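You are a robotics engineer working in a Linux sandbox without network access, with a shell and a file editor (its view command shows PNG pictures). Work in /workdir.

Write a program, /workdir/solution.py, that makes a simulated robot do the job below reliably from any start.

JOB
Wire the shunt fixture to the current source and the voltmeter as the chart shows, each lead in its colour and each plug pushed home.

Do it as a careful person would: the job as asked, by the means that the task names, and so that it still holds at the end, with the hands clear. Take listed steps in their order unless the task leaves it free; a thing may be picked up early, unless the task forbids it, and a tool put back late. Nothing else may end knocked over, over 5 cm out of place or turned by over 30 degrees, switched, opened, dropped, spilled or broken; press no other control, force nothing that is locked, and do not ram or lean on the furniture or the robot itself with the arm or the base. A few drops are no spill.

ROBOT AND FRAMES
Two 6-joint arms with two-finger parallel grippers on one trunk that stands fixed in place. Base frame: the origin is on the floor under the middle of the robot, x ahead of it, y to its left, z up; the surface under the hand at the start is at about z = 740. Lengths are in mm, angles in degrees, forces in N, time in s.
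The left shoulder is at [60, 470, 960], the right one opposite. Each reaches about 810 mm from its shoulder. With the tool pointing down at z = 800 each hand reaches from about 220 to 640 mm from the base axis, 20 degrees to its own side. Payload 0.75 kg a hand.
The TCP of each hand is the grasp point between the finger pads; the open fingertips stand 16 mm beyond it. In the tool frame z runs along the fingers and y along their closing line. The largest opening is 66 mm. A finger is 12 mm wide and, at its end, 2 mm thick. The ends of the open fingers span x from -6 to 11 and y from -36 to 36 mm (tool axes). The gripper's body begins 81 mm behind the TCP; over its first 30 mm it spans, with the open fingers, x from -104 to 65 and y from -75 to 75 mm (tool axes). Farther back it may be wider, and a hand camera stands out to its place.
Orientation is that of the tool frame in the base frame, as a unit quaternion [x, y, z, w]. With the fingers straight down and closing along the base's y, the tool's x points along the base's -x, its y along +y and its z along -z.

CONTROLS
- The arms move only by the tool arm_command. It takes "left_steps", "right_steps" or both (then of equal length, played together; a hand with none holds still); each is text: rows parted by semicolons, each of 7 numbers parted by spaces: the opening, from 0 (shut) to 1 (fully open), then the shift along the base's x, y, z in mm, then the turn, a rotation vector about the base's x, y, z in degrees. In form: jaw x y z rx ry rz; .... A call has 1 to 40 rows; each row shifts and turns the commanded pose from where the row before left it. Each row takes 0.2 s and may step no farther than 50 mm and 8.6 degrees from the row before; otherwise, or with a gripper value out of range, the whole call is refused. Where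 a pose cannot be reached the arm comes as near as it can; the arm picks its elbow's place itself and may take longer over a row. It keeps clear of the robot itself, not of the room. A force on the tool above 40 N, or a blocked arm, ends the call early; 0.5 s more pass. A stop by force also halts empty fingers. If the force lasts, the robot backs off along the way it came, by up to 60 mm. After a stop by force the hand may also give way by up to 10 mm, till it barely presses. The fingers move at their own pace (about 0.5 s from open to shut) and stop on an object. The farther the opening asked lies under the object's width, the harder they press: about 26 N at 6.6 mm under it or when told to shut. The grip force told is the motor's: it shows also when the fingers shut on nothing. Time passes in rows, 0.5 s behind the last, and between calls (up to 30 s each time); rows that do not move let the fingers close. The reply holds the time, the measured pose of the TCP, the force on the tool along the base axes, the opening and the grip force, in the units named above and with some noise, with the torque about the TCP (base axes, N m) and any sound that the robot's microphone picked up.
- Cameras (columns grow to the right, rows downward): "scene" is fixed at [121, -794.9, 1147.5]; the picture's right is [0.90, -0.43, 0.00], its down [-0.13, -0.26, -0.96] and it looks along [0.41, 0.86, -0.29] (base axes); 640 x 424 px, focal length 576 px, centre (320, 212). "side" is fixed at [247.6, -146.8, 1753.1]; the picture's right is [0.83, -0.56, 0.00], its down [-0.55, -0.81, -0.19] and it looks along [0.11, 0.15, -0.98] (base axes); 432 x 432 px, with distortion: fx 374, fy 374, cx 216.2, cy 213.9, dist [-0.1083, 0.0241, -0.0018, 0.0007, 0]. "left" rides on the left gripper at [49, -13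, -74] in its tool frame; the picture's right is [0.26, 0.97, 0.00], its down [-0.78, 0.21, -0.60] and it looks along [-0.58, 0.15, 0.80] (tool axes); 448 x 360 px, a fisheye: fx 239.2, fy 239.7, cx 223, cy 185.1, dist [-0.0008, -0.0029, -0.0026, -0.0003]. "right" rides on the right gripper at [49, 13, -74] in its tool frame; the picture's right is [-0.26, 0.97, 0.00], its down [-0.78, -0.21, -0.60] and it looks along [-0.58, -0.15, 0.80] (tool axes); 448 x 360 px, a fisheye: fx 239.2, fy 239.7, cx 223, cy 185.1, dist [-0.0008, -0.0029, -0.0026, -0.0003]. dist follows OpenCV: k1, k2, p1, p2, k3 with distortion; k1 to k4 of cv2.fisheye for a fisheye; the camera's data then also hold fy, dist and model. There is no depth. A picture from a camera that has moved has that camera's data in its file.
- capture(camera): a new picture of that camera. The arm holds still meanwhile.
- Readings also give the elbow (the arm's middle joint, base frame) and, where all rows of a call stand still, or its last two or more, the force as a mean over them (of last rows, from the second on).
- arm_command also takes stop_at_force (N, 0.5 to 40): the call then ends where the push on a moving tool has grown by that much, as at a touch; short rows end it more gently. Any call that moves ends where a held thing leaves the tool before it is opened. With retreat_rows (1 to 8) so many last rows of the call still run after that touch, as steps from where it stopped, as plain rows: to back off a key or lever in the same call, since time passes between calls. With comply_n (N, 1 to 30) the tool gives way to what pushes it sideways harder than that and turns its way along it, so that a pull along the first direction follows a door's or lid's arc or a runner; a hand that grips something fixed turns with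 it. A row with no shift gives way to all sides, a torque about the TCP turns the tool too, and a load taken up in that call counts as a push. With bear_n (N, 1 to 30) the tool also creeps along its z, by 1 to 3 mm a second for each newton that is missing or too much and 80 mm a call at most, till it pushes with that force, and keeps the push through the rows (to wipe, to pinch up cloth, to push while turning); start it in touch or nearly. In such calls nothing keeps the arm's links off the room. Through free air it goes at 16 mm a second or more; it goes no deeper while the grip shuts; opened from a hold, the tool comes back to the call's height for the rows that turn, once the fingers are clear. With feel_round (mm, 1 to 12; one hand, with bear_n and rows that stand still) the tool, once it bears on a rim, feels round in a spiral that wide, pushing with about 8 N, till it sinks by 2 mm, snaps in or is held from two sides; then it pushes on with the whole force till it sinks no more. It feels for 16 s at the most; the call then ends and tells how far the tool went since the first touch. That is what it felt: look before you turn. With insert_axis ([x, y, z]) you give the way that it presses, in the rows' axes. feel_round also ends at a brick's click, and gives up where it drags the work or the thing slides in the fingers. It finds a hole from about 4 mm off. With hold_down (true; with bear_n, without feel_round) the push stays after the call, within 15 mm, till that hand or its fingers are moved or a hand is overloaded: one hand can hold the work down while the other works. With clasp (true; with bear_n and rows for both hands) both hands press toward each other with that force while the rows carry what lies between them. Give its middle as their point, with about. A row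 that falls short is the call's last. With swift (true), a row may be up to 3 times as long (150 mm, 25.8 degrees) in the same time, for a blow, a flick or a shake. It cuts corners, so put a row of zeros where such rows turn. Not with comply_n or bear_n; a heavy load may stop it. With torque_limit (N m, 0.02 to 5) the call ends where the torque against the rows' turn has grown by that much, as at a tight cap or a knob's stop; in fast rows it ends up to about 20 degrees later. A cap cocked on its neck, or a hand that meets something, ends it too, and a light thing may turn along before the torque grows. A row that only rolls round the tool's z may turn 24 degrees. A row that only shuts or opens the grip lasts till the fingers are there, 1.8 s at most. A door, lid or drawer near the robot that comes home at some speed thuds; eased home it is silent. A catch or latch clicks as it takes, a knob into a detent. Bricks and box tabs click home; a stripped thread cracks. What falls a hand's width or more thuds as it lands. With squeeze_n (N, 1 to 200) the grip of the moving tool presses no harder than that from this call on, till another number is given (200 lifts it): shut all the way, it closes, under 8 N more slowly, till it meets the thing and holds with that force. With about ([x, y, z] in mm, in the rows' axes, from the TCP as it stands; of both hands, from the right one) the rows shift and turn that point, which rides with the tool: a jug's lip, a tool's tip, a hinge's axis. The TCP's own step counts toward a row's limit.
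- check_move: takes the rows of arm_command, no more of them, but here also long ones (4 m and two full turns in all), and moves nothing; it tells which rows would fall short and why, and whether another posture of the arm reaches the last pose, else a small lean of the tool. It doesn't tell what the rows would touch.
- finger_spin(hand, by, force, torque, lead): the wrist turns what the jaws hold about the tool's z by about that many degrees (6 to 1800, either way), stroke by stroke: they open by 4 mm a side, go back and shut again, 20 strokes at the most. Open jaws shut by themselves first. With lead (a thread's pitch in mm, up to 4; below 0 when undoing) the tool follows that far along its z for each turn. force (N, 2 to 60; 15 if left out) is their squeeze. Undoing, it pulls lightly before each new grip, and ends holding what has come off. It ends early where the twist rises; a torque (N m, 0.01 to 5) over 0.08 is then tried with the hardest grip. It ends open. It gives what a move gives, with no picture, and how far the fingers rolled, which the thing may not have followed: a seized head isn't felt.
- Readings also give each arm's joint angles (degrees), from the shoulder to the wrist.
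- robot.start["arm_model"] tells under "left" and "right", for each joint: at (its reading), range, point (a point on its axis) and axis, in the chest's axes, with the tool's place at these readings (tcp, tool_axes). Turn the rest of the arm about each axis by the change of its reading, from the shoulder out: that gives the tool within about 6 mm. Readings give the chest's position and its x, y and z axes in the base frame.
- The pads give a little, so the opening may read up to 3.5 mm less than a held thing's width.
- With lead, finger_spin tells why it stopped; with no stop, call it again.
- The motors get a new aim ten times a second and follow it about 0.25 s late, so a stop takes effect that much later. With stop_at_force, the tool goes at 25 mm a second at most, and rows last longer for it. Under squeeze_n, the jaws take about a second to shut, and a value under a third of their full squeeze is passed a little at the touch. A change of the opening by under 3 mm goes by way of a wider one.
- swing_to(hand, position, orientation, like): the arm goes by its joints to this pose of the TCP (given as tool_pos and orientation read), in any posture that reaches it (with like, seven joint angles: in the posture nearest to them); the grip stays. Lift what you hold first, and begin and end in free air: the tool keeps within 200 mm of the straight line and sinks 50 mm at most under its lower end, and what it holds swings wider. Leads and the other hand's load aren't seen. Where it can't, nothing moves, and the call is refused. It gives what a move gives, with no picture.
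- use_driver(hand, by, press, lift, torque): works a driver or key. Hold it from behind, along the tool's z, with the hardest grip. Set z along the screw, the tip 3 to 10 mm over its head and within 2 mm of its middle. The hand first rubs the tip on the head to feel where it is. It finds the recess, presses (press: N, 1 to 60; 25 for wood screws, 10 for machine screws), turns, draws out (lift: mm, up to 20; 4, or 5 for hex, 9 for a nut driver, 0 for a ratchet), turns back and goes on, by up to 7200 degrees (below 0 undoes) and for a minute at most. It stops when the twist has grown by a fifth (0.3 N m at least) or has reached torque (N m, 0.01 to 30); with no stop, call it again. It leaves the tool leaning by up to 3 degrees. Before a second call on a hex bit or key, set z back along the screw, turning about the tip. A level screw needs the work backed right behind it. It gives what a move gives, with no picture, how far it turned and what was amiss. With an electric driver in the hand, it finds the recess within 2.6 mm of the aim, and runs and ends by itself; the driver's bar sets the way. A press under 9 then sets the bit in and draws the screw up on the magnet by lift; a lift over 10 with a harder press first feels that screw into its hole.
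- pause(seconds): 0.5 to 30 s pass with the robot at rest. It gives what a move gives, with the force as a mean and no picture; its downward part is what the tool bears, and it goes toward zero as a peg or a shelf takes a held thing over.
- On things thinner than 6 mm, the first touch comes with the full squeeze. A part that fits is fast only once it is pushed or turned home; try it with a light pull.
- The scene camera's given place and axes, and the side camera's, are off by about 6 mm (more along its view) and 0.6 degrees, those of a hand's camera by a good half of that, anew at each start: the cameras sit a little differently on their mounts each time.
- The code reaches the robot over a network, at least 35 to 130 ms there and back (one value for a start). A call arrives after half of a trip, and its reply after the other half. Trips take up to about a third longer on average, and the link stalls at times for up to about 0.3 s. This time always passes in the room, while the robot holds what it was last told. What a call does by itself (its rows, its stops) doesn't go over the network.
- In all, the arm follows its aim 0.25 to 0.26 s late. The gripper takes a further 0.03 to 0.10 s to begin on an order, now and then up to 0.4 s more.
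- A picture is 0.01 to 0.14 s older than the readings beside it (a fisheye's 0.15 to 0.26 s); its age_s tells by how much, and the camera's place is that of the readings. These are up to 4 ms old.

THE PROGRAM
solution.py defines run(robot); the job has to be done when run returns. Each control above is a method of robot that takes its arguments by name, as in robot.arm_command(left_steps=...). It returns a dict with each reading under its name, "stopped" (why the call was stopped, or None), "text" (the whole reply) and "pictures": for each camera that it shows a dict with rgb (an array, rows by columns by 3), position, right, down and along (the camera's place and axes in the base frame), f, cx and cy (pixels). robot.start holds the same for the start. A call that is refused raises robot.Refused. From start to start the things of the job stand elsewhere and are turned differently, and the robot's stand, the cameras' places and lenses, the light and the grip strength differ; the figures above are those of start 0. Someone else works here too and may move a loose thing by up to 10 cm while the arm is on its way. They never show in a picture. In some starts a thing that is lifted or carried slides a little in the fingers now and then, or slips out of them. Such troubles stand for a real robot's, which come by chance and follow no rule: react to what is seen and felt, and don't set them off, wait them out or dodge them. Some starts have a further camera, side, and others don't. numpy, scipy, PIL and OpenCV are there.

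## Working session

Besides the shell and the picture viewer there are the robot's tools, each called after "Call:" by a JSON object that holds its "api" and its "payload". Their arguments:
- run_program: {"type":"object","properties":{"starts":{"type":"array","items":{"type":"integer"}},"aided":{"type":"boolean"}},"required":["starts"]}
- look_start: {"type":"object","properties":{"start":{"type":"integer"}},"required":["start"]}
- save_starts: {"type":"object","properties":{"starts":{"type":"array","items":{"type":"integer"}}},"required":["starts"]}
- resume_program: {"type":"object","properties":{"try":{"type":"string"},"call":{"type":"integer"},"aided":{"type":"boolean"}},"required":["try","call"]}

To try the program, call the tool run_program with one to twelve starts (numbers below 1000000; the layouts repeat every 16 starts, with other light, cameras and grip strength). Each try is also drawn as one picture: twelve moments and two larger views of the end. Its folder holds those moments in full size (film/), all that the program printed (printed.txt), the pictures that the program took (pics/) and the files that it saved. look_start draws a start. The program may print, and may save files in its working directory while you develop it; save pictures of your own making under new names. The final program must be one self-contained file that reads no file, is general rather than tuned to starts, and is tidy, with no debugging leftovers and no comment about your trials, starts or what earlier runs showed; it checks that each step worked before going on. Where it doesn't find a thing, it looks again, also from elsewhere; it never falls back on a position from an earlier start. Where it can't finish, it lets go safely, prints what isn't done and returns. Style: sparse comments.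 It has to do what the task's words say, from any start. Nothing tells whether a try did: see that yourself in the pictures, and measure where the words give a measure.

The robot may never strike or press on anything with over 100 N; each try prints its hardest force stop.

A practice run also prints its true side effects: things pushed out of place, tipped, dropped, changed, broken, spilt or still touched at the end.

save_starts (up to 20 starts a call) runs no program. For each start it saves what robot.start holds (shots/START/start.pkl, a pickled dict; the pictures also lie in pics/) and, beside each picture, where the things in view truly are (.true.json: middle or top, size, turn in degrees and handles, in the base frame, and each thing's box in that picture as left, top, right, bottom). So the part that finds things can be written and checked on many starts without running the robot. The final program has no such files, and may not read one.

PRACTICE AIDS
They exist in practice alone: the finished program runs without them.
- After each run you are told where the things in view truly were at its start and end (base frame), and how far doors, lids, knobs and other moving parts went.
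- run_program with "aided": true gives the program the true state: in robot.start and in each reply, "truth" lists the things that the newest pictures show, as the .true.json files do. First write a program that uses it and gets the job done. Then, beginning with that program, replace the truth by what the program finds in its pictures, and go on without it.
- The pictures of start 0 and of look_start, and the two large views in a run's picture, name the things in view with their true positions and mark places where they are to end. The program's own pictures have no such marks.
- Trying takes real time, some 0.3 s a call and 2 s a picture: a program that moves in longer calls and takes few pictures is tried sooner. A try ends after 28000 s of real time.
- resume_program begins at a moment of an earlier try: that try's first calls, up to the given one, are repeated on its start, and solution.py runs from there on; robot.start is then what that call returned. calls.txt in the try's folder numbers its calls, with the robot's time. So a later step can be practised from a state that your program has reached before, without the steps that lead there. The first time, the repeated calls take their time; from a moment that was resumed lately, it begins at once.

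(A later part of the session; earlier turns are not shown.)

View /workdir/v/a.png

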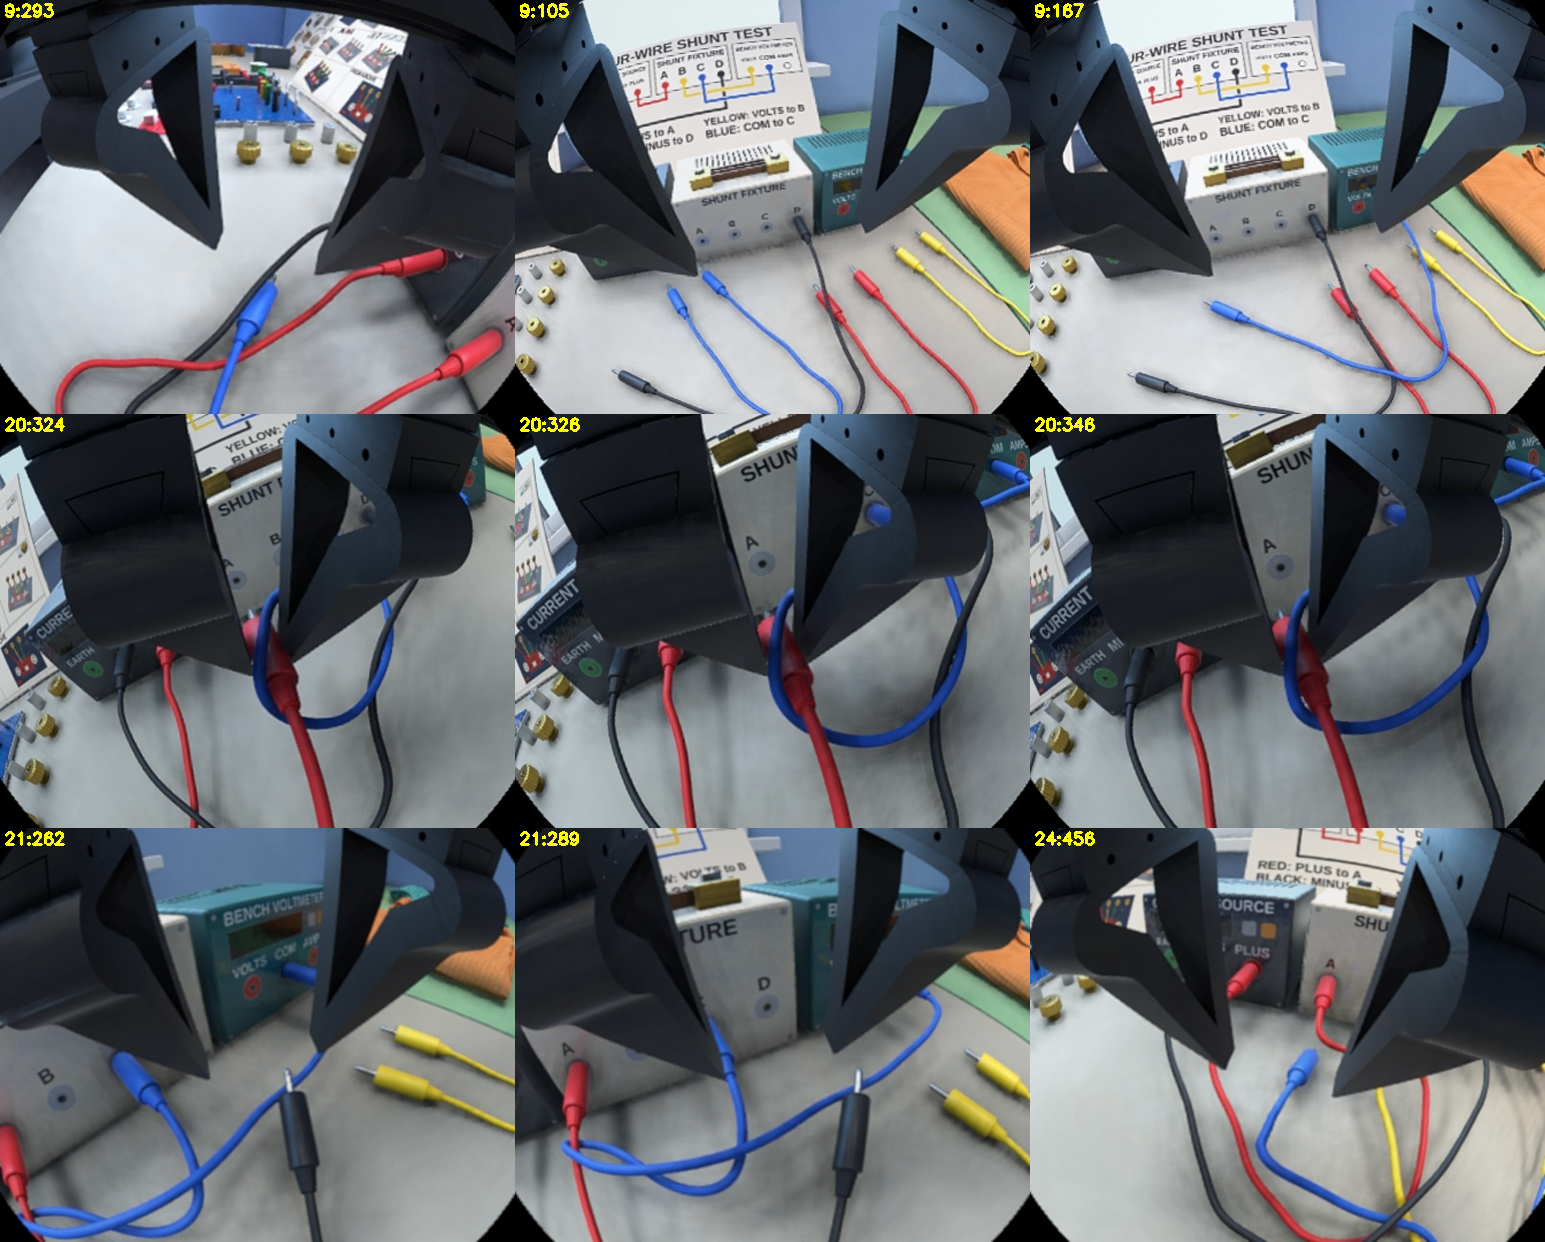

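```bash
cd /workdir && wc -l src/*.py && cat src/a_base.py src/b_panel.py
```

```text
  163 src/a_base.py
  172 src/b_panel.py
  227 src/c_plug.py
  163 src/d_arm.py
  658 src/e_job.py
   78 src/z_dev.py
 1461 total
"""Wire the shunt fixture to the current source and the voltmeter.

Units are mm, degrees and N. All seeing is done with the two hand cameras.
"""
import collections
import contextlib
import copy
import functools
import itertools

import cv2
import numpy as np
from scipy.ndimage import map_coordinates
from scipy.optimize import least_squares
from scipy.spatial.transform import Rotation

CHART = {'red': ('PLUS', 'A'), 'blue': ('C', 'COM'), 'yellow': ('B', 'VOLTS'), 'black': ('MINUS', 'D')}
COLOUR = {name: colour for colour, names in CHART.items() for name in names}
MATE = {name: other for names in CHART.values() for name, other in (names, names[::-1])}
TABLE, OPEN = 740., 66.
UP = np.array([0., 0., 1.])

# A plug along its axis, from the middle of its body: half length, radius, neck, pin and cable.
BODY, RADIUS = 15.3, 5.93
NECK, NECK_RADII = 25.5, (4.35, 2.85)
TIP, PIN_RADIUS, CABLE_RADIUS = 30.2, 1.9, 1.9
SEATED, CABLE_LENGTH = 16.3, 355.


def unit(v):
    return v / np.linalg.norm(v, axis=-1, keepdims=True)


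def turn(vector):
    return Rotation.from_rotvec(vector, degrees=True).as_matrix()


def turn_of(matrix):
    return Rotation.from_matrix(matrix).as_rotvec(degrees=True)


def heading(yaw, pitch=0.):
    y, p = np.radians(yaw), np.radians(pitch)
    return np.stack([np.cos(y) * np.cos(p), np.sin(y) * np.cos(p), np.sin(p) + 0 * y], -1)


def tool_axes(pitch=0., yaw=0., roll=0.):
    """Fingers down, leaning forward by pitch and to the left by roll."""
    return Rotation.from_euler('ZXY', [yaw, roll, -pitch], degrees=True).as_matrix() @ np.diag([-1., 1., -1.])


def lattice(*axes):
    return np.stack(np.meshgrid(*axes, indexing='ij'), -1).reshape(-1, len(axes))


def blur(image, sigma):
    return cv2.GaussianBlur(image, (0, 0), sigma)


def sample(image, pixels):
    return map_coordinates(image, [pixels[..., 1], pixels[..., 0]], order=1, mode='nearest')


def grow(mask, pixels):
    return cv2.dilate(mask.astype(np.uint8), np.ones((2 * pixels + 1,) * 2, np.uint8)) > 0


class Camera:
    """A fisheye picture and the pose (p, R) it was taken from; clear marks the pixels of use."""

    def __init__(self, picture):
        self.rgb = np.asarray(picture['rgb'], np.float32) / 255
        self.p = np.array(picture['position'], float)
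        self.R = Rotation.from_matrix(np.array([picture[k] for k in ('right', 'down', 'along')]).T).as_matrix()
        self.focal = np.array([picture['f'], picture['fy']])
        self.centre = np.array([picture['cx'], picture['cy']])
        self.dist = picture['dist']
        v, u = np.indices(self.rgb.shape[:2])
        self.clear = np.hypot(u - picture['cx'], v - picture['cy']) < 1.015 * picture['f']

    def at(self, p, R):
        other = copy.copy(self)
        other.p, other.R = p, R
        return other

    def nudged(self, x):
        return self.at(self.p + x[:3], turn(x[3:]) @ self.R)

    def project(self, points):
        v = (np.asarray(points, float) - self.p) @ self.R
        r = np.hypot(v[..., 0], v[..., 1]) + 1e-9
        angle = np.arctan2(r, v[..., 2])
        angle = angle * np.polyval([*self.dist[3::-1], 1], angle ** 2)
        return v[..., :2] * (angle / r)[..., None] * self.focal + self.centre

    def unwarp(self, points):
        """The colours at a grid of points in space, and where they are to be seen."""
        uv = self.project(points).astype(np.float32)
        seen = cv2.remap(self.clear.astype(np.float32), uv, None, cv2.INTER_LINEAR) > .99
        return cv2.remap(self.rgb, uv, None, cv2.INTER_LINEAR), seen

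    def silhouette(self, solids):
        """Mask of convex solids, each given by points."""
        mask = np.zeros(self.clear.shape, np.uint8)
        for points in solids:
            uv = np.clip(self.project(points).reshape(-1, 2), -2000, 2000)
            cv2.fillConvexPoly(mask, cv2.convexHull(uv.round().astype(np.int32)), 1)
        return mask > 0

    def without(self, solids, margin=2):
        other = copy.copy(self)
        other.clear = self.clear & ~grow(self.silhouette(solids), margin)
        return other


# Sections of a finger: distance from its end, front x, back x, and y beyond half the gap
# (inner front, inner back, outer).
FINGER = np.array([[0, -1.2, 8.4, 0, 0, 2.4], [25, -10.3, 13.5, 2.5, 2.5, 12.9], [44, -17, 17.3, 4.4, 5.9, 21],
                   [50.5, -18.7, 16.5, 4.8, 7.3, 30], [58, -21, 24, 5.4, 6.1, 31], [69, -23.7, 26, 6.3, 11, 29],
                   [76, -22.3, 18, 6, 12, 30], [110, -47, 18, -27, 6, 33]])
FINGER_END = 16.


def finger_solids(gap, side):
    corners = np.stack([np.c_[FINGER[:, i], side * (gap / 2 + FINGER[:, j]), FINGER_END - FINGER[:, 0]]
                        for i, j in ((1, 3), (2, 4), (2, 5), (1, 5))], 1)
    rings = np.concatenate([corners, (corners + np.roll(corners, 1, 1)) / 2], 1)
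    return [np.vstack(pair) for pair in zip(rings, rings[1:])]


def fit_mount(camera, gap):
    """Correct a camera's pose in the tool frame by the outline of the open fingers; also tell the fit's quality."""
    points, normals = [], []
    for side in (-1, 1):
        front, back, end = np.linspace(3, 58, 14), np.linspace(3, 46, 14), np.linspace(.3, 6.9, 6)
        for edge, outward in (
                (np.c_[-1.2 - .364 * front, side * (gap / 2 + .1 * front), FINGER_END - front], [-1, 0, 0]),
                (np.c_[8.4 + .203 * back, side * (gap / 2 + 2.4 + .419 * back), FINGER_END - back], [1, side, 0]),
                (np.c_[end, np.full(6, side * (gap / 2 + .1)), np.full(6, FINGER_END)], [0, 0, 1])):
            uv = camera.project(edge)
            normal = unit(np.gradient(uv, axis=0))[:, ::-1] * [1, -1]
            points.append(edge)
            normals.append(normal * np.sign(((camera.project(edge + np.multiply(outward, .3)) - uv) * normal).sum()))
    points, normals = np.vstack(points), np.vstack(normals)
    grey = camera.rgb.mean(2)
    shifts = lattice(*[np.arange(-10, 10.1, .7)] * 2, np.arange(-21, 21.1, 1.5)) @ camera.R.T
    uv, soft = camera.project(points - shifts[:, None]), blur(np.sqrt(grey), 1.5)
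    contrast = np.clip(sample(soft, uv + 2 * normals) - sample(soft, uv - 2 * normals), -.1, .2)
    x, grey = np.r_[shifts[contrast.mean(1).argmax()], 0, 0, 0], blur(grey, .8)
    for reach in (5, 3, 2):
        steps = np.arange(-reach, reach + .01, .1)
        uv = camera.nudged(x).project(points)[:, None] + steps[:, None] * normals[:, None]
        slope = sample(grey, uv + .8 * normals[:, None]) - sample(grey, uv - .8 * normals[:, None])
        found, weight = uv[np.arange(len(uv)), slope.argmax(1)], np.clip(slope.max(1) / .08, 0, 1)

        def misfit(x):
            return ((camera.nudged(x).project(points) - found) * normals).sum(1)

        x = least_squares(lambda x: np.r_[misfit(x) * weight, x * [.1, .1, .1, 1, 1, 1]], x,
                          loss='soft_l1', f_scale=.4).x
    return camera.nudged(x), np.mean(weight * (np.abs(misfit(x)) < .6))


SOCKET_HEIGHT, BOX_HEIGHT, BOX_DEPTH = 36.1, 95., 110.
LETTER_WIDTH = {'I': .278, ' ': .278, 'M': .833, 'O': .778, **dict.fromkeys('FLT', .611),
                **dict.fromkeys('EPSVX', .667)}
SIDE_BEARING = {'I': (.06, .06), **dict.fromkeys('HMNU', (.06, .06)), **dict.fromkeys('COS', (.03, .03)),
                **dict.fromkeys('ATVX', (.01, .01))}


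def local_contrast(rgb, mask, fine, coarse):
    weight = mask.astype(np.float32)[..., None]
    fine, coarse = (blur(rgb * weight, s) / (blur(weight, s)[..., None] + 1e-4) for s in (fine, coarse))
    return (fine - coarse) / (coarse + .04) * weight


class Box:
    """An instrument: the design of its front and where it stands.

    The box's own frame lies on the table under the middle of the front, x into the box and y to the left.
    """

    def __init__(self, title, width, paint, ink, rings, meter):
        self.title, self.width, self.meter = title, width, meter
        self.sockets = {name: 38. * ((len(rings) - 1) / 2 - i) for i, name in enumerate(rings)}
        self.origin, self.yaw = None, 0.
        self.design = self.draw(paint, ink, rings)

    def draw(self, paint, ink, rings):
        image = np.full((int(BOX_HEIGHT * 10), int(self.width * 10), 3), paint, np.float32)

        def pixel(y, z):
            return int(round((self.width / 2 - y) * 10)), int(round((BOX_HEIGHT - z) * 10))

        def write(text, y, z, size, room):
            advance = np.array([LETTER_WIDTH.get(letter, .722) - .074 * text.startswith('LT', i)
                                for i, letter in enumerate(text)])
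            size = min(size, room / advance.sum())
            for letter, left in zip(text, y + size * (advance.sum() / 2 - np.cumsum(advance) + advance)):
                if letter == ' ':
                    continue
                glyph = np.zeros((300, 300), np.uint8)
                u, v, w, h = cv2.boundingRect(cv2.putText(glyph, letter, (30, 240), cv2.FONT_HERSHEY_SIMPLEX, 8, 1, 42))
                before, after = SIDE_BEARING.get(letter, (.06, .04))
                u0, v0 = pixel(left - before * size, z + .367 * size)
                u1, v1 = pixel(left - (LETTER_WIDTH.get(letter, .722) - after) * size, z - .367 * size)
                image[v0:v1, u0:u1][cv2.resize(glyph[v:v + h, u:u + w], (u1 - u0, v1 - v0)) > 0] = ink

        write(self.title, 0, 86.4, 11.4, 110.4)
        for y, z in itertools.product((5.75 - self.width / 2, self.width / 2 - 5.75), (8.9, 89.2)):
            cv2.circle(image, pixel(y, z), 20, (135, 142, 158), -1)
        for name, y in self.sockets.items():
            write(name, y + .15, 51.45, 10.77, 31.3)
            rim = ink if self.meter else rings[name]
            for radius, colour in ((87, rim), (82, rings[name]), (32, (115, 118, 128)), (21, (30, 30, 32))):
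                cv2.circle(image, pixel(y, SOCKET_HEIGHT), radius, colour, -1)
        if self.meter:
            for left, right, bottom, top, colour in ((53.9, -21.7, 60, 78.5, (105, 115, 125)),
                                                     (53.3, -21.1, 60.6, 77.9, (30, 32, 36)),
                                                     (-29.8, -40.7, 63.7, 74.6, (115, 128, 150)),
                                                     (-44.6, -55.5, 63.7, 74.6, (160, 112, 48))):
                cv2.rectangle(image, pixel(left, top), pixel(right, bottom), colour, -1)
        return image / 255

    @property
    def axes(self):
        return turn([0, 0, self.yaw])

    def socket(self, name):
        return self.origin + self.axes @ [0, self.sockets[name], SOCKET_HEIGHT]

    def solid(self):
        corners = lattice([0, BOX_DEPTH], np.linspace(-.5, .5, 7) * self.width, [0, BOX_HEIGHT])
        return self.origin + corners @ self.axes.T

    def holds(self, points, margin):
        """Whether any point lies in the box, or in the blocks on top of the shunt."""
        x, y, z = ((points - self.origin) @ self.axes).T
        top = BOX_HEIGHT + np.where((x > 12) & (np.abs(y) < 58) & (not self.meter), 15, 0)
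        return np.any((x > -margin) & (x < BOX_DEPTH) & (np.abs(y) < self.width / 2 + margin) & (z < top + margin))

    def front(self, step, side=0, over=0):
        """A grid of points over the front, wider by side and taller by over, in the box's frame."""
        y = self.width / 2 + side - step * (np.arange(round((self.width + 2 * side) / step)) + .5)
        z = BOX_HEIGHT + over - step * (np.arange(round((BOX_HEIGHT + 2 * over) / step)) + .5)
        return np.stack(np.broadcast_arrays(0., y, z[:, None]), -1)

    def template(self, step):
        points = self.front(step)
        y, z = points[..., 1], points[..., 2]
        matt = (np.abs(y) < self.width / 2 - 2.8) & (z > 6) & (z < BOX_HEIGHT - 2.8)
        if self.meter:
            matt &= ~((np.abs(y - 16) < 35) & (np.abs(z - 69.2) < 6.3))
        return points, cv2.resize(self.design, y.shape[::-1], interpolation=cv2.INTER_AREA), matt

    def relative(self, camera):
        return camera.at(self.axes.T @ (camera.p - self.origin), self.axes.T @ camera.R)

    def place(self, camera, relative):
        """Stand the box where a camera that has this pose in the box's frame sees it."""
        self.yaw = turn_of(camera.R @ relative.R.T)[2]
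        middle = camera.p + camera.R @ relative.R.T @ (UP * SOCKET_HEIGHT - relative.p)
        self.origin = np.r_[middle[:2], TABLE]

    def search(self, camera, yaws, rolls):
        """Look for the front anywhere ahead; give the camera's pose in the box's frame and the match."""
        step, side, over = 2., 120, 36
        _, design, matt = self.template(step)
        design = local_contrast(design, matt, .8, 3.5).mean(2)
        points, matt = self.front(step, side, over), matt.astype(np.float32)
        best, found = 0, None

        def correlate(image, kernel):
            return cv2.matchTemplate(image, kernel, cv2.TM_CCORR)

        for distance, yaw, roll in itertools.product(np.geomspace(80, 340, 31), yaws, rolls):
            trial = camera.at(np.array([-distance, 0, camera.p[2] - TABLE]), turn([0, 0, -yaw]) @ turn([roll, 0, 0]) @ camera.R)
            rgb, seen = trial.unwarp(points)
            image = local_contrast(rgb, seen, .6, 3.5).mean(2)
            covered = np.maximum(correlate(seen.astype(np.float32), design ** 2), 0) / (design ** 2).sum()
            energy = np.maximum(correlate(image ** 2, matt), 0) + .1
            score = correlate(image, design) / np.sqrt(energy * (covered + .2)) * (covered > .45)
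            if score.max() > best:
                row, column = np.unravel_index(score.argmax(), score.shape)
                best, found = score.max(), trial.nudged(np.array([0, column * step - side, row * step - over, 0, 0, 0]))
        return self.align(found, 15, 6) if found else (camera, 0.)

    def align(self, camera, shift, tilt, slide=0., blurs=(2.5, 1.4, .7)):
        """Refine a camera's pose in the box's frame and tell the match.

        The camera's own pose is known to about shift and tilt; the box may have slid on the table by about slide.
        """
        slides = slide * np.vstack([np.eye(6)[:2], np.r_[np.radians(np.cross(UP, camera.p)), UP] / 2])
        prior = np.linalg.inv(np.diag(np.repeat([shift, tilt], 3) ** 2.) + slides.T @ slides)
        x, match = np.zeros(6), 0.
        for fine in blurs:
            step = max(fine * .6, .5)
            points, design, matt = self.template(step)
            scales = fine / step, (2 + 2 * fine) / step
            design = blur(design, .0022 * np.linalg.norm(camera.p - UP * 50) / step)
            for _ in range(5):
                now = camera.nudged(x)
                rgb, seen = now.unwarp(points)
                seen &= matt
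                inner = ~grow(~seen, 1)
                if inner.sum() * step ** 2 < 300:
                    return camera, 0.
                image, model = (local_contrast(a, seen, *scales) for a in (rgb, design))
                gain = (image * model)[inner].sum() / (model ** 2)[inner].sum()
                if gain < .1:
                    return camera, 0.
                down, across = (g[inner] for g in np.gradient((image / gain + model) / 2, step, axis=(0, 1)))
                ray = (points[inner] - now.p)[:, None]
                slope = np.stack([(across * ray[..., 1] + down * ray[..., 2]) / ray[..., 0], -across, -down], -1)
                jacobian = np.concatenate([slope, np.radians(np.cross(ray, slope))], -1).reshape(-1, 6)
                error = (image / gain - model)[inner]
                noise = .7 * model[inner].std()
                trust = 1 / (1 + blur(((image / gain - model) ** 2).mean(2), 1)[inner] / noise ** 2)
                weighted = jacobian.T * np.repeat(trust, 3) * step ** 2 / (noise ** 2 * 12 * fine)
                change = np.linalg.solve(weighted @ jacobian + prior, weighted @ error.ravel() - prior @ x)
                x = np.r_[x[:3] + change[:3], turn_of(turn(change[3:]) @ turn(x[3:]))]
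                a, b = (v[inner] * trust[:, None] ** .5 for v in (image, model))
                match = (a * b).sum() / np.sqrt((a * a).sum() * (b * b).sum())
                if np.abs(change).max() < .05 * fine:
                    break
        return camera.nudged(x), match


def instruments():
    red, black, light = (160, 55, 58), (54, 56, 58), (178, 190, 202)
    return [Box('CURRENT SOURCE', 135, (62, 70, 86), light, {'EARTH': (55, 130, 85), 'MINUS': black, 'PLUS': red}, True),
            Box('SHUNT FIXTURE', 155, (184, 191, 192), (35, 36, 40), dict.fromkeys('ABCD', (156, 168, 188)), False),
            Box('BENCH VOLTMETER', 135, (50, 95, 104), light, {'VOLTS': red, 'COM': black, 'AMPS': red}, True)]
```

```bash
cd /workdir && cat src/c_plug.py
```

```text
TINT = {'red': (1, -.5, -.5), 'blue': (-.5, -.5, 1), 'yellow': (.5, .5, -1), 'black': (-1, -.5, -.3)}


def plug_solids(centre, axis, tail=0.):
    """Body and neck of a plug, with its pin and so much cable."""
    across = unit(np.cross(axis, [.01, .02, 1]))
    ring = heading(np.arange(0, 360, 30.)) @ np.array([across, np.cross(axis, across), axis])
    parts = ((-BODY, BODY, RADIUS), (-NECK, -BODY, NECK_RADII[0]), (-NECK - tail, TIP, CABLE_RADIUS))
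    return [np.vstack([centre + s * axis + radius * ring for s in (a, b)]) for a, b, radius in parts]


def plug_pose(x):
    return x[..., :3], heading(x[..., 3], x[..., 4])


class PlugFinder:
    """Fits the outline of a plug, x = (middle of the body, yaw, pitch), to a picture."""

    def __init__(self, camera, colour, hidden=False):
        self.camera = camera
        self.tint = blur((np.sqrt(camera.rgb) if colour == 'black' else camera.rgb) @ np.float32(TINT[colour]), .7)
        self.grey = blur(camera.rgb.mean(2), .7)
        self.clear = np.where(hidden, 0, camera.clear).astype(np.float32)

    def outline(self, x):
        """Visible outline points as rows: along, radius, angle from the camera, outward along, outward across, on pin."""
        centre, axis = plug_pose(x)
        eye = self.camera.p - centre
        along = eye @ axis
        distance = np.linalg.norm(eye - along * axis)
        sides = ([(s, RADIUS, 0) for s in np.linspace(1 - BODY, BODY - 1, 11)]
                 + [(s, np.interp(-s, (BODY, NECK), NECK_RADII), 0) for s in np.linspace(1 - NECK, -BODY - 2, 5)]
                 + [(-NECK - s, CABLE_RADIUS, 0) for s in (2, 3.5, 5)]
                 + [(TIP - s, PIN_RADIUS, 1) for s in np.linspace(2.5, 11, 5)])
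        rows = [(s, r, k * np.arccos(min(r / distance, 1)), 0, 1, pin) for s, r, pin in sides for k in (-1, 1)]
        for s, r, pin, angles in ((BODY, RADIUS, 0, np.linspace(-1.2, 1.2, 9)), (TIP - .5, .9, 1, (-.7, 0, .7)),
                                  (-BODY, RADIUS, 0, (-1.35, -1.2, -1.05, -.9, .9, 1.05, 1.2, 1.35)),
                                  (-NECK, NECK_RADII[1], 0, (-1.15, 1.15))):
            rows += [(s, r, a + np.pi * ((along - s) * s > 0), np.sign(s) * np.cos(a), abs(np.sin(a)) / 2, pin)
                     for a in angles]
        rows = np.array(rows)
        points = self.surface(x, rows)[0]
        sight = points[:, None] - centre + unit(self.camera.p - points)[:, None] * np.arange(.5, 40, .5)[:, None]
        s = sight @ axis
        radius = np.interp(s, [-45, -44, -NECK - .1, -NECK, -BODY - .1, -BODY, BODY, BODY + .1, TIP - 2, TIP - 1],
                           [-1, CABLE_RADIUS, CABLE_RADIUS, *NECK_RADII[::-1], RADIUS, RADIUS, PIN_RADIUS, PIN_RADIUS, -1])
        return rows[(np.linalg.norm(sight - s[..., None] * axis, axis=-1) > radius - .1).all(1)]

    def surface(self, x, rows):
        """Points, tangents and outward directions of the outline rows."""
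        centre, axis = plug_pose(x)
        eye = self.camera.p - centre
        facing = unit(eye - (eye * axis).sum(-1, keepdims=True) * axis)
        centre, axis, facing, across = (v[..., None, :] for v in (centre, axis, facing, np.cross(axis, facing)))
        s, r, angle, out_along, out_across = (rows[:, i, None] for i in range(5))
        cos, sin = np.cos(angle), np.sin(angle)
        return (centre + s * axis + r * (cos * facing + sin * across),
                np.where(out_along == 0, axis, cos * across - sin * facing), out_along * axis + out_across * sin * across)

    def pixels(self, x, rows):
        points, tangents, outward = self.surface(x, rows)
        uv = self.camera.project(points)
        normal = unit(self.camera.project(points + .1 * tangents) - uv)[..., ::-1] * [1, -1]
        return uv, normal * np.sign(((self.camera.project(points + .1 * outward) - uv) * normal).sum(-1, keepdims=True))

    def edge(self, uv, normal, on_pin, half):
        inner, outer = uv - half * normal, uv + half * normal
        step = np.where(on_pin > 0, np.abs(sample(self.grey, inner) - sample(self.grey, outer)),
                        sample(self.tint, inner) - sample(self.tint, outer))
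        return step * (sample(self.clear, uv) > .99)

    def search(self, x, changes):
        rows = self.outline(x)
        normal = self.pixels(x, rows)[1]
        uv = self.camera.project(self.surface(x + changes, rows)[0])
        return x + changes[np.tanh(self.edge(uv, normal, rows[:, 5], 1.5) / .15).mean(1).argmax()]

    def lying(self, x):
        changes = lattice(np.arange(-9, 9.1, 1.5), np.arange(-3, 3.1), [0], np.arange(-8, 8.1, 4), [0])
        changes[:, :3] = changes[:, :3] @ turn([0, 0, -x[3]])
        x, quality = self.refine(self.search(x, changes), x, (8, 8, 1, 15, 3))
        x[3] = (x[3] + 180) % 360 - 180
        return x, quality

    def refine(self, x, expected, spread):
        """The fitted pose, and the share of its visible outline that lies on an edge."""
        prior = np.diag(np.array(spread, float) ** -2)
        for reach in (3, 2, 1.5):
            rows = self.outline(x)
            uv, normal = self.pixels(x, rows)
            steps, every = np.arange(-reach, reach + .01, .1), np.arange(len(rows))
            edge = self.edge(uv[:, None] + steps[:, None] * normal[:, None], normal[:, None], rows[:, 5:], .8)
            near = (edge * np.exp(-.5 * (steps / reach) ** 2)).argmax(1)
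            peak = np.where(np.abs(np.arange(len(steps)) - near[:, None]) <= 4, edge, -1).argmax(1)
            strength = np.clip(edge[every, peak] / .06, 0, 1) * (peak > 0) * (peak < len(steps) - 1)
            found = uv + steps[peak][:, None] * normal
            for _ in range(3):
                trials = x + np.vstack([np.zeros(5), .01 * np.eye(5)])
                misfit = ((self.camera.project(self.surface(trials, rows)[0]) - found) * normal).sum(-1)
                slope, misfit = (misfit[1:] - misfit[0]) / .01, misfit[0]
                weighted = slope * (strength * (1 - .4 * rows[:, 5])) ** 2 / (.36 + misfit ** 2)
                x = x - np.linalg.solve(weighted @ slope.T + prior, weighted @ misfit + prior @ (x - expected))
        visible = sample(self.clear, found) > .99
        good = strength * (np.abs(misfit) < 1) * visible
        part = np.where(rows[:, 3] != 0, 0, np.where(rows[:, 1] == RADIUS, 1, 2))
        worst = min(good[part == k].sum() / max((visible & (part == k)).sum(), 6) for k in range(3))
        return x, (worst + good.sum() / max(visible.sum(), .6 * len(rows))) / 2


class TableMap:
    """What a picture shows on the table, seen from above with 1 mm to a cell."""

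    def __init__(self, camera, middle, half):
        self.camera = camera
        self.corner = np.r_[np.subtract(middle[:2], half), TABLE + RADIUS]
        shape = 2 * half[0] + 1, 2 * half[1] + 1
        self.points = self.corner + lattice(range(shape[0]), range(shape[1]), [0]).reshape(*shape, 3)
        rgb, self.seen = camera.unwarp(self.points)
        self.seen &= np.linalg.norm(self.points - camera.p, axis=-1) < 400
        grey = rgb.mean(2)
        plain = self.seen & (np.ptp(rgb, axis=2) < .25 * grey)
        plain &= grey > .6 * (np.percentile(grey[plain], 70) if plain.any() else 0)
        weight = cv2.resize(plain.astype(np.float32), None, fx=.25, fy=.25, interpolation=cv2.INTER_AREA)[..., None]
        small = cv2.resize(rgb * plain[..., None], None, fx=.25, fy=.25, interpolation=cv2.INTER_AREA)
        table = ((blur(small, 5) + .001 * small.sum((0, 1)) / (weight.sum() + 1e-6))
                 / (blur(weight, 5)[..., None] + .001))
        ratio = rgb / (cv2.resize(table, shape[::-1]) + .01)
        red, green, blue = (ratio / (ratio.max(2, keepdims=True) + .05)).transpose(2, 0, 1)
        tints = {'red': red - np.maximum(green, blue) - .18, 'blue': np.minimum(blue - red, 1.5 * (blue - green)) - .26,
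                 'yellow': np.minimum(green - blue, 1.5 * (green - .62 * red)) - .15, 'black': .68 - ratio[..., 0]}
        self.paint = {colour: np.clip(tint / .16, 0, 1) * self.seen for colour, tint in tints.items()}
        coloured = self.paint['red'] + self.paint['blue'] + self.paint['yellow']
        self.paint['black'] *= np.clip((.95 - ratio.max(2)) / .2, 0, 1) * np.clip(1 - 1.5 * coloured, 0, 1)
        self.taken = np.max(list(self.paint.values()), axis=0)

    def covering(self, colour):
        """The cells that show a lead of another colour."""
        others = np.max([paint for other, paint in self.paint.items() if other != colour], axis=0) - self.paint[colour]
        return grow(~grow(others < .6, 1), 1)

    def plugs(self, colour, hints=()):
        """Plugs of a colour that lie on the table, as (x, quality), the surest first."""
        covering, cells = self.covering(colour), lattice(*[np.arange(-42., 43, 2)] * 2).reshape(43, 43, 2)
        paint, maybe = (cv2.resize(image.astype(np.float32), None, fx=.5, fy=.5, interpolation=cv2.INTER_AREA)
                        for image in (self.paint[colour], covering))
        maybe = np.maximum(paint, np.minimum(.6 * maybe, 3 * blur(paint, 2)))
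        yaws, scores = np.arange(-180, 180, 7.5), []
        for yaw in yaws:
            s, r = cells @ heading(yaw)[:2], np.abs(cells @ heading(yaw + 90)[:2])
            inside = ((np.abs(s) < 14) & (r < 4.6), .8), ((s > -34) & (s < -16) & (r < 2), .2)
            outside = (((np.abs(s) < 16) & (r > 9) & (r < 13), -.5), ((s > 21) & (s < 30) & (r < 6), -.25),
                       ((s > -38) & (s < -24) & (r > 5) & (r < 9), -.25))
            scores.append(sum(cv2.filter2D(image, -1, sum(w * part / part.sum() for part, w in parts).astype(np.float32))
                              for image, parts in ((maybe, inside), (paint, outside))))
        best, score, guesses = np.argmax(scores, axis=0), np.max(scores, axis=0), list(hints)
        while score.max() > .45 and len(guesses) < 7:
            cell = np.unravel_index(score.argmax(), score.shape)
            guesses.append(np.r_[self.corner + [2 * cell[0] + .5, 2 * cell[1] + .5, 0], yaws[best[cell]], 0])
            s, r = self.around(guesses[-1])[:, :2 * len(score):2, :2 * score.shape[1]:2]
            score[(np.abs(s) < 22) & (np.abs(r) < 6)] = 0
        hidden, (u, v) = np.zeros_like(self.camera.clear), self.camera.project(self.points[covering]).round().astype(int).T
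        hidden[v, u] = True
        finder, found = PlugFinder(self.camera, colour, grow(hidden, 1)), []
        for x in guesses:
            fits = [finder.lying(x + [0, 0, 0, flip, 0]) for flip in (0, 180)]
            x, quality = max(((x, quality * self.likeness(x, colour, covering)) for x, quality in fits), key=lambda fit: fit[1])
            if quality > .35:
                found.append((x, quality))
        return distinct(found)

    def around(self, x):
        """Each cell's place along and across a plug."""
        return ((self.points - x[:3]) @ turn(UP * x[3])).transpose(2, 0, 1)[:2]

    def likeness(self, x, colour, covering):
        s, r = self.around(x)
        body, ahead = (np.abs(s) < 14) & (np.abs(r) < 5), (s > 21) & (s < 34) & (np.abs(r) < 6)
        if not body.any() or not ahead.any():
            return 0.
        paint = self.paint[colour]
        return (paint[body].sum() / (1 - .7 * covering[body]).sum()
                * (1 - .6 * np.where(self.seen, paint, .4)[ahead].mean()))

    def trace(self, x, colour):
        """Poses along a plug's neck and cable, 5 mm apart, each heading toward the plug."""
        paint = blur(np.maximum(self.paint[colour], .4 * (self.covering(colour) | ~self.seen)).astype(np.float32), 1)
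        paths = np.array([[np.r_[x[:3] - 21 * heading(x[3]) + aside * heading(x[3] + 90), x[3] + bend, 0]]
                          for aside, bend in lattice(np.arange(-3, 3.1), [-8, 0, 8])])
        score, bends = sample(paint, (paths[:, 0, :3] - self.corner)[:, 1::-1]), np.arange(-12, 13, 4.)
        for _ in range(20):
            paths, bend = np.repeat(paths, len(bends), 0), np.tile(bends, len(paths))
            step = paths[:, -1] + np.outer(bend, [0, 0, 0, 1, 0])
            step[:, :3] -= 5 * heading(step[:, 3])
            score = np.repeat(score, len(bends)) + sample(paint, (step[:, :3] - self.corner)[:, 1::-1]) - (bend / 25) ** 2
            keep = np.argsort(-score)[:500]
            paths, score = np.concatenate([paths, step[:, None]], 1)[keep], score[keep]
        return paths[0]

    def crossed(self, x, colour, radius, start, end):
        """How much of another cable runs across this stretch of a plug or cable: about 1 for each."""
        s, r = self.around(x)
        band = (s > start) & (s < end)
        beside = min(self.taken[band & (np.abs(side * r - radius - 4) < 2)].sum() for side in (1, -1)) / 20
        return max(beside, self.covering(colour)[band & (np.abs(r) < radius + 1)].sum() / (10 * radius + 10))

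    def clearance(self, x, colour, radius):
        """How crowded a grasp is, and how far to the left and right the fingertips come down most freely."""
        s, r = self.around(x)
        cost, sides = self.crossed(x, colour, radius, -7, 9), []
        for side in (1, -1):
            band = (np.abs(s - 1) < 8) & (side * r > radius + 1.5)
            crowd, room = min((self.taken[band & (side * r < room + 4.5)].sum() / 150 + .025 * (radius + 5.5 - room), room)
                              for room in radius + np.array([1.5, 2.8, 4.2, 5.5]))
            cost += crowd
            sides.append(room)
        return cost, *sides


def distinct(plugs):
    kept = []
    for x, quality in sorted(plugs, key=lambda plug: -plug[1]):
        offsets = [(x[:3] - other[:3]) @ turn([0, 0, other[3]]) for other, _ in kept]
        if not any(abs(along) < 25 and abs(across) < 8 for along, across, _ in offsets):
            kept.append((x, quality))
    return kept
```

```bash
cd /workdir && cat src/d_arm.py src/z_dev.py
```

```text
class Setback(Exception):
    """A step did not work; the job goes on from a fresh look."""


class Chain:
    """Kinematics of an arm's six moving joints."""
    USED = [0, 1, 3, 4, 5, 6]

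    def __init__(self, start, side):
        model = start['arm_model'][side]
        chest, axes = np.array(start['chest position']), np.array(start['chest axes'])
        self.zero, self.range = (np.array(model[k], float)[self.USED] for k in ('at', 'range'))
        self.points = chest + np.array(model['point'])[self.USED] @ axes
        self.axes = unit(np.array(model['axis'])[self.USED] @ axes)
        self.tcp = chest + np.array(model['tcp']) @ axes
        self.tool = Rotation.from_matrix((np.array(model['tool_axes']) @ axes).T).as_matrix()

    def forward(self, q):
        """Position, axes and Jacobian (per degree) of the tool."""
        R, t, points, axes = np.eye(3), np.zeros(3), [], []
        for point, axis, step in zip(self.points, self.axes, turn(self.axes * (q - self.zero)[:, None])):
            points.append(R @ point + t)
            axes.append(R @ axis)
            R, t = R @ step, t + R @ (point - step @ point)
        p, axes = R @ self.tcp + t, np.array(axes)
        return p, R @ self.tool, np.hstack([np.radians(np.cross(axes, p - points)), axes]).T

    def inverse(self, p, R, q):
        for _ in range(40):
            at, axes, jacobian = self.forward(q)
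            step = np.linalg.solve(jacobian, np.r_[p - at, turn_of(R @ axes.T)])
            q = q + step * min(1, 15 / (np.abs(step).max() + 1e-9))
            if np.abs(step).max() < 1e-3:
                break
        return q

    def slack(self, p, R):
        """How far the arm is from being stretched straight, with the tool there."""
        shoulder, elbow, wrist = self.points[[1, 2, 4]]
        length = np.linalg.norm(elbow - shoulder) + np.linalg.norm(wrist - elbow)
        return length - np.linalg.norm(p + R @ self.tool.T @ (wrist - self.tcp) - shoulder, axis=-1)

    def reaches(self, p, R, slack):
        if self.slack(p, R) < slack:
            return False
        q = self.inverse(p, R, self.zero)
        return np.linalg.norm(self.forward(q)[0] - p) < 1 and np.all(np.abs(q - self.range.mean(1)) < np.ptp(self.range, axis=1) / 2 - 8)


class Arm:
    """An arm whose true joint angles are its readings q plus offset; aim is what it was last told."""
    PLAY = np.array([.16, .94, .45, .12, .18, .1])
    STIFFNESS = np.array([1.25, 5, 3, 1, 2.2, .17])

    def __init__(self, robot, side):
        self.robot, self.side, self.sign = robot, side, 1 if side == 'left' else -1
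        self.chain = Chain(robot.start, side)
        self.offset, self.opening, self.heard = np.zeros(6), OPEN, ''
        self.read(robot.start)
        self.aim = self.q
        camera, (p, R) = Camera(robot.start['pictures'][side]), self.pose
        self.mount = camera.at(R.T @ (camera.p - p), R.T @ camera.R)

    def read(self, reply):
        p, quaternion, angles, self.gap = (reply[f'{self.side}_{name}'] for name in
                                           ('tool_pos', 'orientation', 'joint angles', 'finger_gap'))
        self.q = self.chain.inverse(p, Rotation.from_quat(quaternion).as_matrix(), np.array(angles)[Chain.USED])
        self.force = np.array(reply.get(self.side + '_mean force', reply[self.side + '_wrist_force']))  #D

    @property
    def pose(self):
        return self.chain.forward(self.q + self.offset)[:2]

    def joints(self, p, R):
        q = self.chain.inverse(p, R, self.q + self.offset)
        if np.linalg.norm(self.chain.forward(q)[0] - p) > 1:
            raise Setback(f'a pose is beyond the reach of the {self.side} arm')
        return q - self.offset

    def command(self, aim, ease=(.25, .12, .05, 0)):
        """Go straight to a new aim, slowing down by the shares in ease."""
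        (a, A, _), (b, B, _) = self.chain.forward(self.aim), self.chain.forward(aim)
        shift, twist = b - a, turn_of(B @ A.T)
        count = int(max(np.linalg.norm(shift) / 30, np.linalg.norm(twist) / 8)) + 1
        shares = np.r_[np.ones(count), ease] / (count + sum(ease))
        text = '; '.join(' '.join(f'{value:.4f}' for value in (self.opening / OPEN, *share * shift, *share * twist))
                         for share in shares)
        try:
            reply = self.robot.arm_command(**{self.side + '_steps': text})
        except self.robot.Refused as refusal:
            raise Setback(f'a move of the {self.side} arm was refused: {refusal}') from None
        self.read(reply)
        self.aim = aim
        self.heard += reply.get('heard') or ''
        if reply.get('heard'):  #D
            say('heard', reply['heard'])  #D
        if reply['stopped']:
            self.aim = self.q
            raise Setback(f"the {self.side} arm was stopped: {reply['stopped']}")

    def press(self, p, R):
        """One straight move, aimed beyond its goal by the joints' play, which is returned."""
        (at, axes), goal = self.pose, self.joints(p, R)
        way = np.linalg.solve(self.chain.forward(goal)[2], np.r_[p - at, turn_of(R @ axes.T)])
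        lag, play = self.aim - self.q, np.sign(way) * self.PLAY
        self.command(goal + lag + np.clip(np.abs(way) / .12, 0, 1) * (play - lag))
        return play

    def ease_off(self):
        self.command(self.q + np.clip(self.aim - self.q, -.6 * self.PLAY, .6 * self.PLAY))

    def step(self, p, R):
        """Like press, in free air: what the arm lags beyond the play is its sag, and stays made up for."""
        before = self.q
        play = self.press(p, R)
        self.aim = self.q + np.where(np.abs(self.q - before) > .2, play, np.clip(self.aim - self.q, -self.PLAY, self.PLAY))
        return np.linalg.norm(self.pose[0] - p)

    def move(self, p, R):
        start, miss = self.pose, self.step(p, R)
        if miss > 12:  #D
            say('MOVE miss', self.pose[0] - p)  #D
        if miss > 9 and self.step(p, R) > 20:
            self.step(*start)
            raise Setback(f'something holds the {self.side} arm back')

    def grip(self, opening):
        self.opening = opening
        self.command(self.aim, ease=(0, 0))

    def camera_at(self, q):
        p, R, _ = self.chain.forward(q + self.offset)
        return self.mount.at(p + R @ self.mount.p, R @ self.mount.R)

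    def look(self):
        picture = Camera(self.robot.capture(camera=self.side)['pictures'][self.side])
        self.mount.rgb = picture.rgb
        fingers = finger_solids(self.gap, 1) + finger_solids(self.gap, -1)
        camera = self.camera_at(self.q)
        camera.clear = self.mount.without(fingers).clear
        return camera


def calibrate(arms, boxes, sightings):
    """Solve for the joints' offsets and the boxes' places from (arm, q, box, camera in the box's frame)."""
    spread, middle = np.tile([1.2, .5, .9, 2.6, 1.8, 3.6], 2), UP * 50

    def misfit(x):
        for arm, offset in zip(arms, x[:12].reshape(2, 6)):
            arm.offset = offset
        for box, place in zip(boxes, x[12:].reshape(-1, 3)):
            box.origin, box.yaw = np.r_[place[:2], TABLE], place[2]
        rows = [x[:12] / spread / 2]
        for arm, q, box, seen in sightings:
            camera = box.relative(arm.camera_at(q))
            R, noise = camera.R @ seen.R.T, np.linalg.norm(seen.p - middle) / 400
            rows += [(camera.p + R @ (middle - seen.p) - middle) / noise, turn_of(R) / (.7 * noise)]
        return np.concatenate(rows)

    guess = np.concatenate([arm.offset for arm in arms] + [[*box.origin[:2], box.yaw] for box in boxes])
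    return np.abs(misfit(least_squares(misfit, guess, loss='soft_l1').x)[12:]).reshape(-1, 6).max(1)




import pickle as _pickle, time as _time, traceback as _tb
np.set_printoptions(precision=2, suppress=True, linewidth=250, legacy='1.25')
_OUT = None
_LOG = []
_TRUE = {}


def say(*a):
    print(len(_LOG) - 1, *a, file=_OUT, flush=True)


def heard():
    return [l for l in _LOG[-1][2]['text'].split('\n') if not l.startswith(('left', 'right', 'chest', 't:'))]


def truth(name):
    i = [n for n, v in (('current source', 'EARTH MINUS PLUS'), ('shunt fixture', 'A B C D'), ('bench voltmeter', 'VOLTS COM AMPS')) if name in v.split()][0]
    if i not in _TRUE: return ''
    b = _TRUE[i]; R = turn(UP * (b['yaw'] + 90)); y = {'MINUS': 0, 'PLUS': -38, 'A': 57, 'B': 19, 'C': -19, 'D': -57, 'VOLTS': 38, 'COM': 0}[name]
    S = np.r_[b['centre'][:2], 776.1] + R @ [-55, y, 0]
    col = [c for c in CHART if name in CHART[c]][0]
    P = [t for t in _LOG[-1][2].get('truth') or [] if t['name'] == col + ' banana plug']
    if not P: return 'T none'
    t = min(P, key=lambda t: np.linalg.norm(t['centre'] - S))
    return 'T %s yaw %.0f tilt %s box %s' % (((t['centre'] - S) @ R).round(1), (t['yaw'] - b['yaw'] + 90) % 180 - 90, t['tilt'], b['centre'][:2])


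def compare(found, wanted):
    seen = {}
    for e in _LOG[-12:]:
        for c in CHART:
            P = [t for t in e[2].get('truth') or [] if t['name'] == c + ' banana plug' and t['centre'][2] < 770]
            for t in P:
                seen.setdefault(c, [])
                seen[c] = [u for u in seen[c] if np.linalg.norm(np.subtract(u['centre'], t['centre'])) > 8] + [t]
    out = []
    for c in CHART:
        if not wanted[c]: continue
        T = list(seen.get(c, []))
        for i, (x, q) in enumerate(found[c]):
            m = [t for t in T if np.linalg.norm(t['centre'][:2] - x[:2]) < 13]
            if m: T.remove(m[0])
            out.append('%s%s(%.0f,%.0f,%.0f q%.2f%s)' % (c[:3], '' if i < len(wanted[c]) else '-extra', x[0], x[1], x[3], q, '' if m or not seen else ' FALSE'))
        out += ['%s MISSED%s yaw %s tilt %s' % (c, t['centre'], t['yaw'], t['tilt']) for t in T]
    return ' '.join(out)


class _Logged:
    def __init__(self, robot):
        self._r, self.start, self.Refused = robot, robot.start, robot.Refused
        self._note('start', {}, robot.start)

    def _note(self, name, kw, o):
        o = dict(o); o['pictures'] = {k: dict(p, rgb=cv2.imencode('.png', np.ascontiguousarray(p['rgb']))[1]) for k, p in (o.get('pictures') or {}).items()}
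        _LOG.append((name, kw, o))
        for t in o.get('truth') or []: _TRUE[t['name']] = t

    def __getattr__(self, name):
        def call(**kw):
            o = getattr(self._r, name)(**kw); self._note(name, kw, o); return o
        return call


_run = run


def run(robot):
    global _OUT
    _OUT = open('out.txt', 'w'); t0, c0 = _time.time(), _time.process_time()
    try:
        _run(_Logged(robot))
    except Exception:
        say(_tb.format_exc()); print(_tb.format_exc()[-600:])
    finally:
        say('real', _time.time() - t0, 'cpu', _time.process_time() - c0, 'pictures', sum(e[0] == 'capture' for e in _LOG))
        _pickle.dump(_LOG, open('log.pkl', 'wb'))
```

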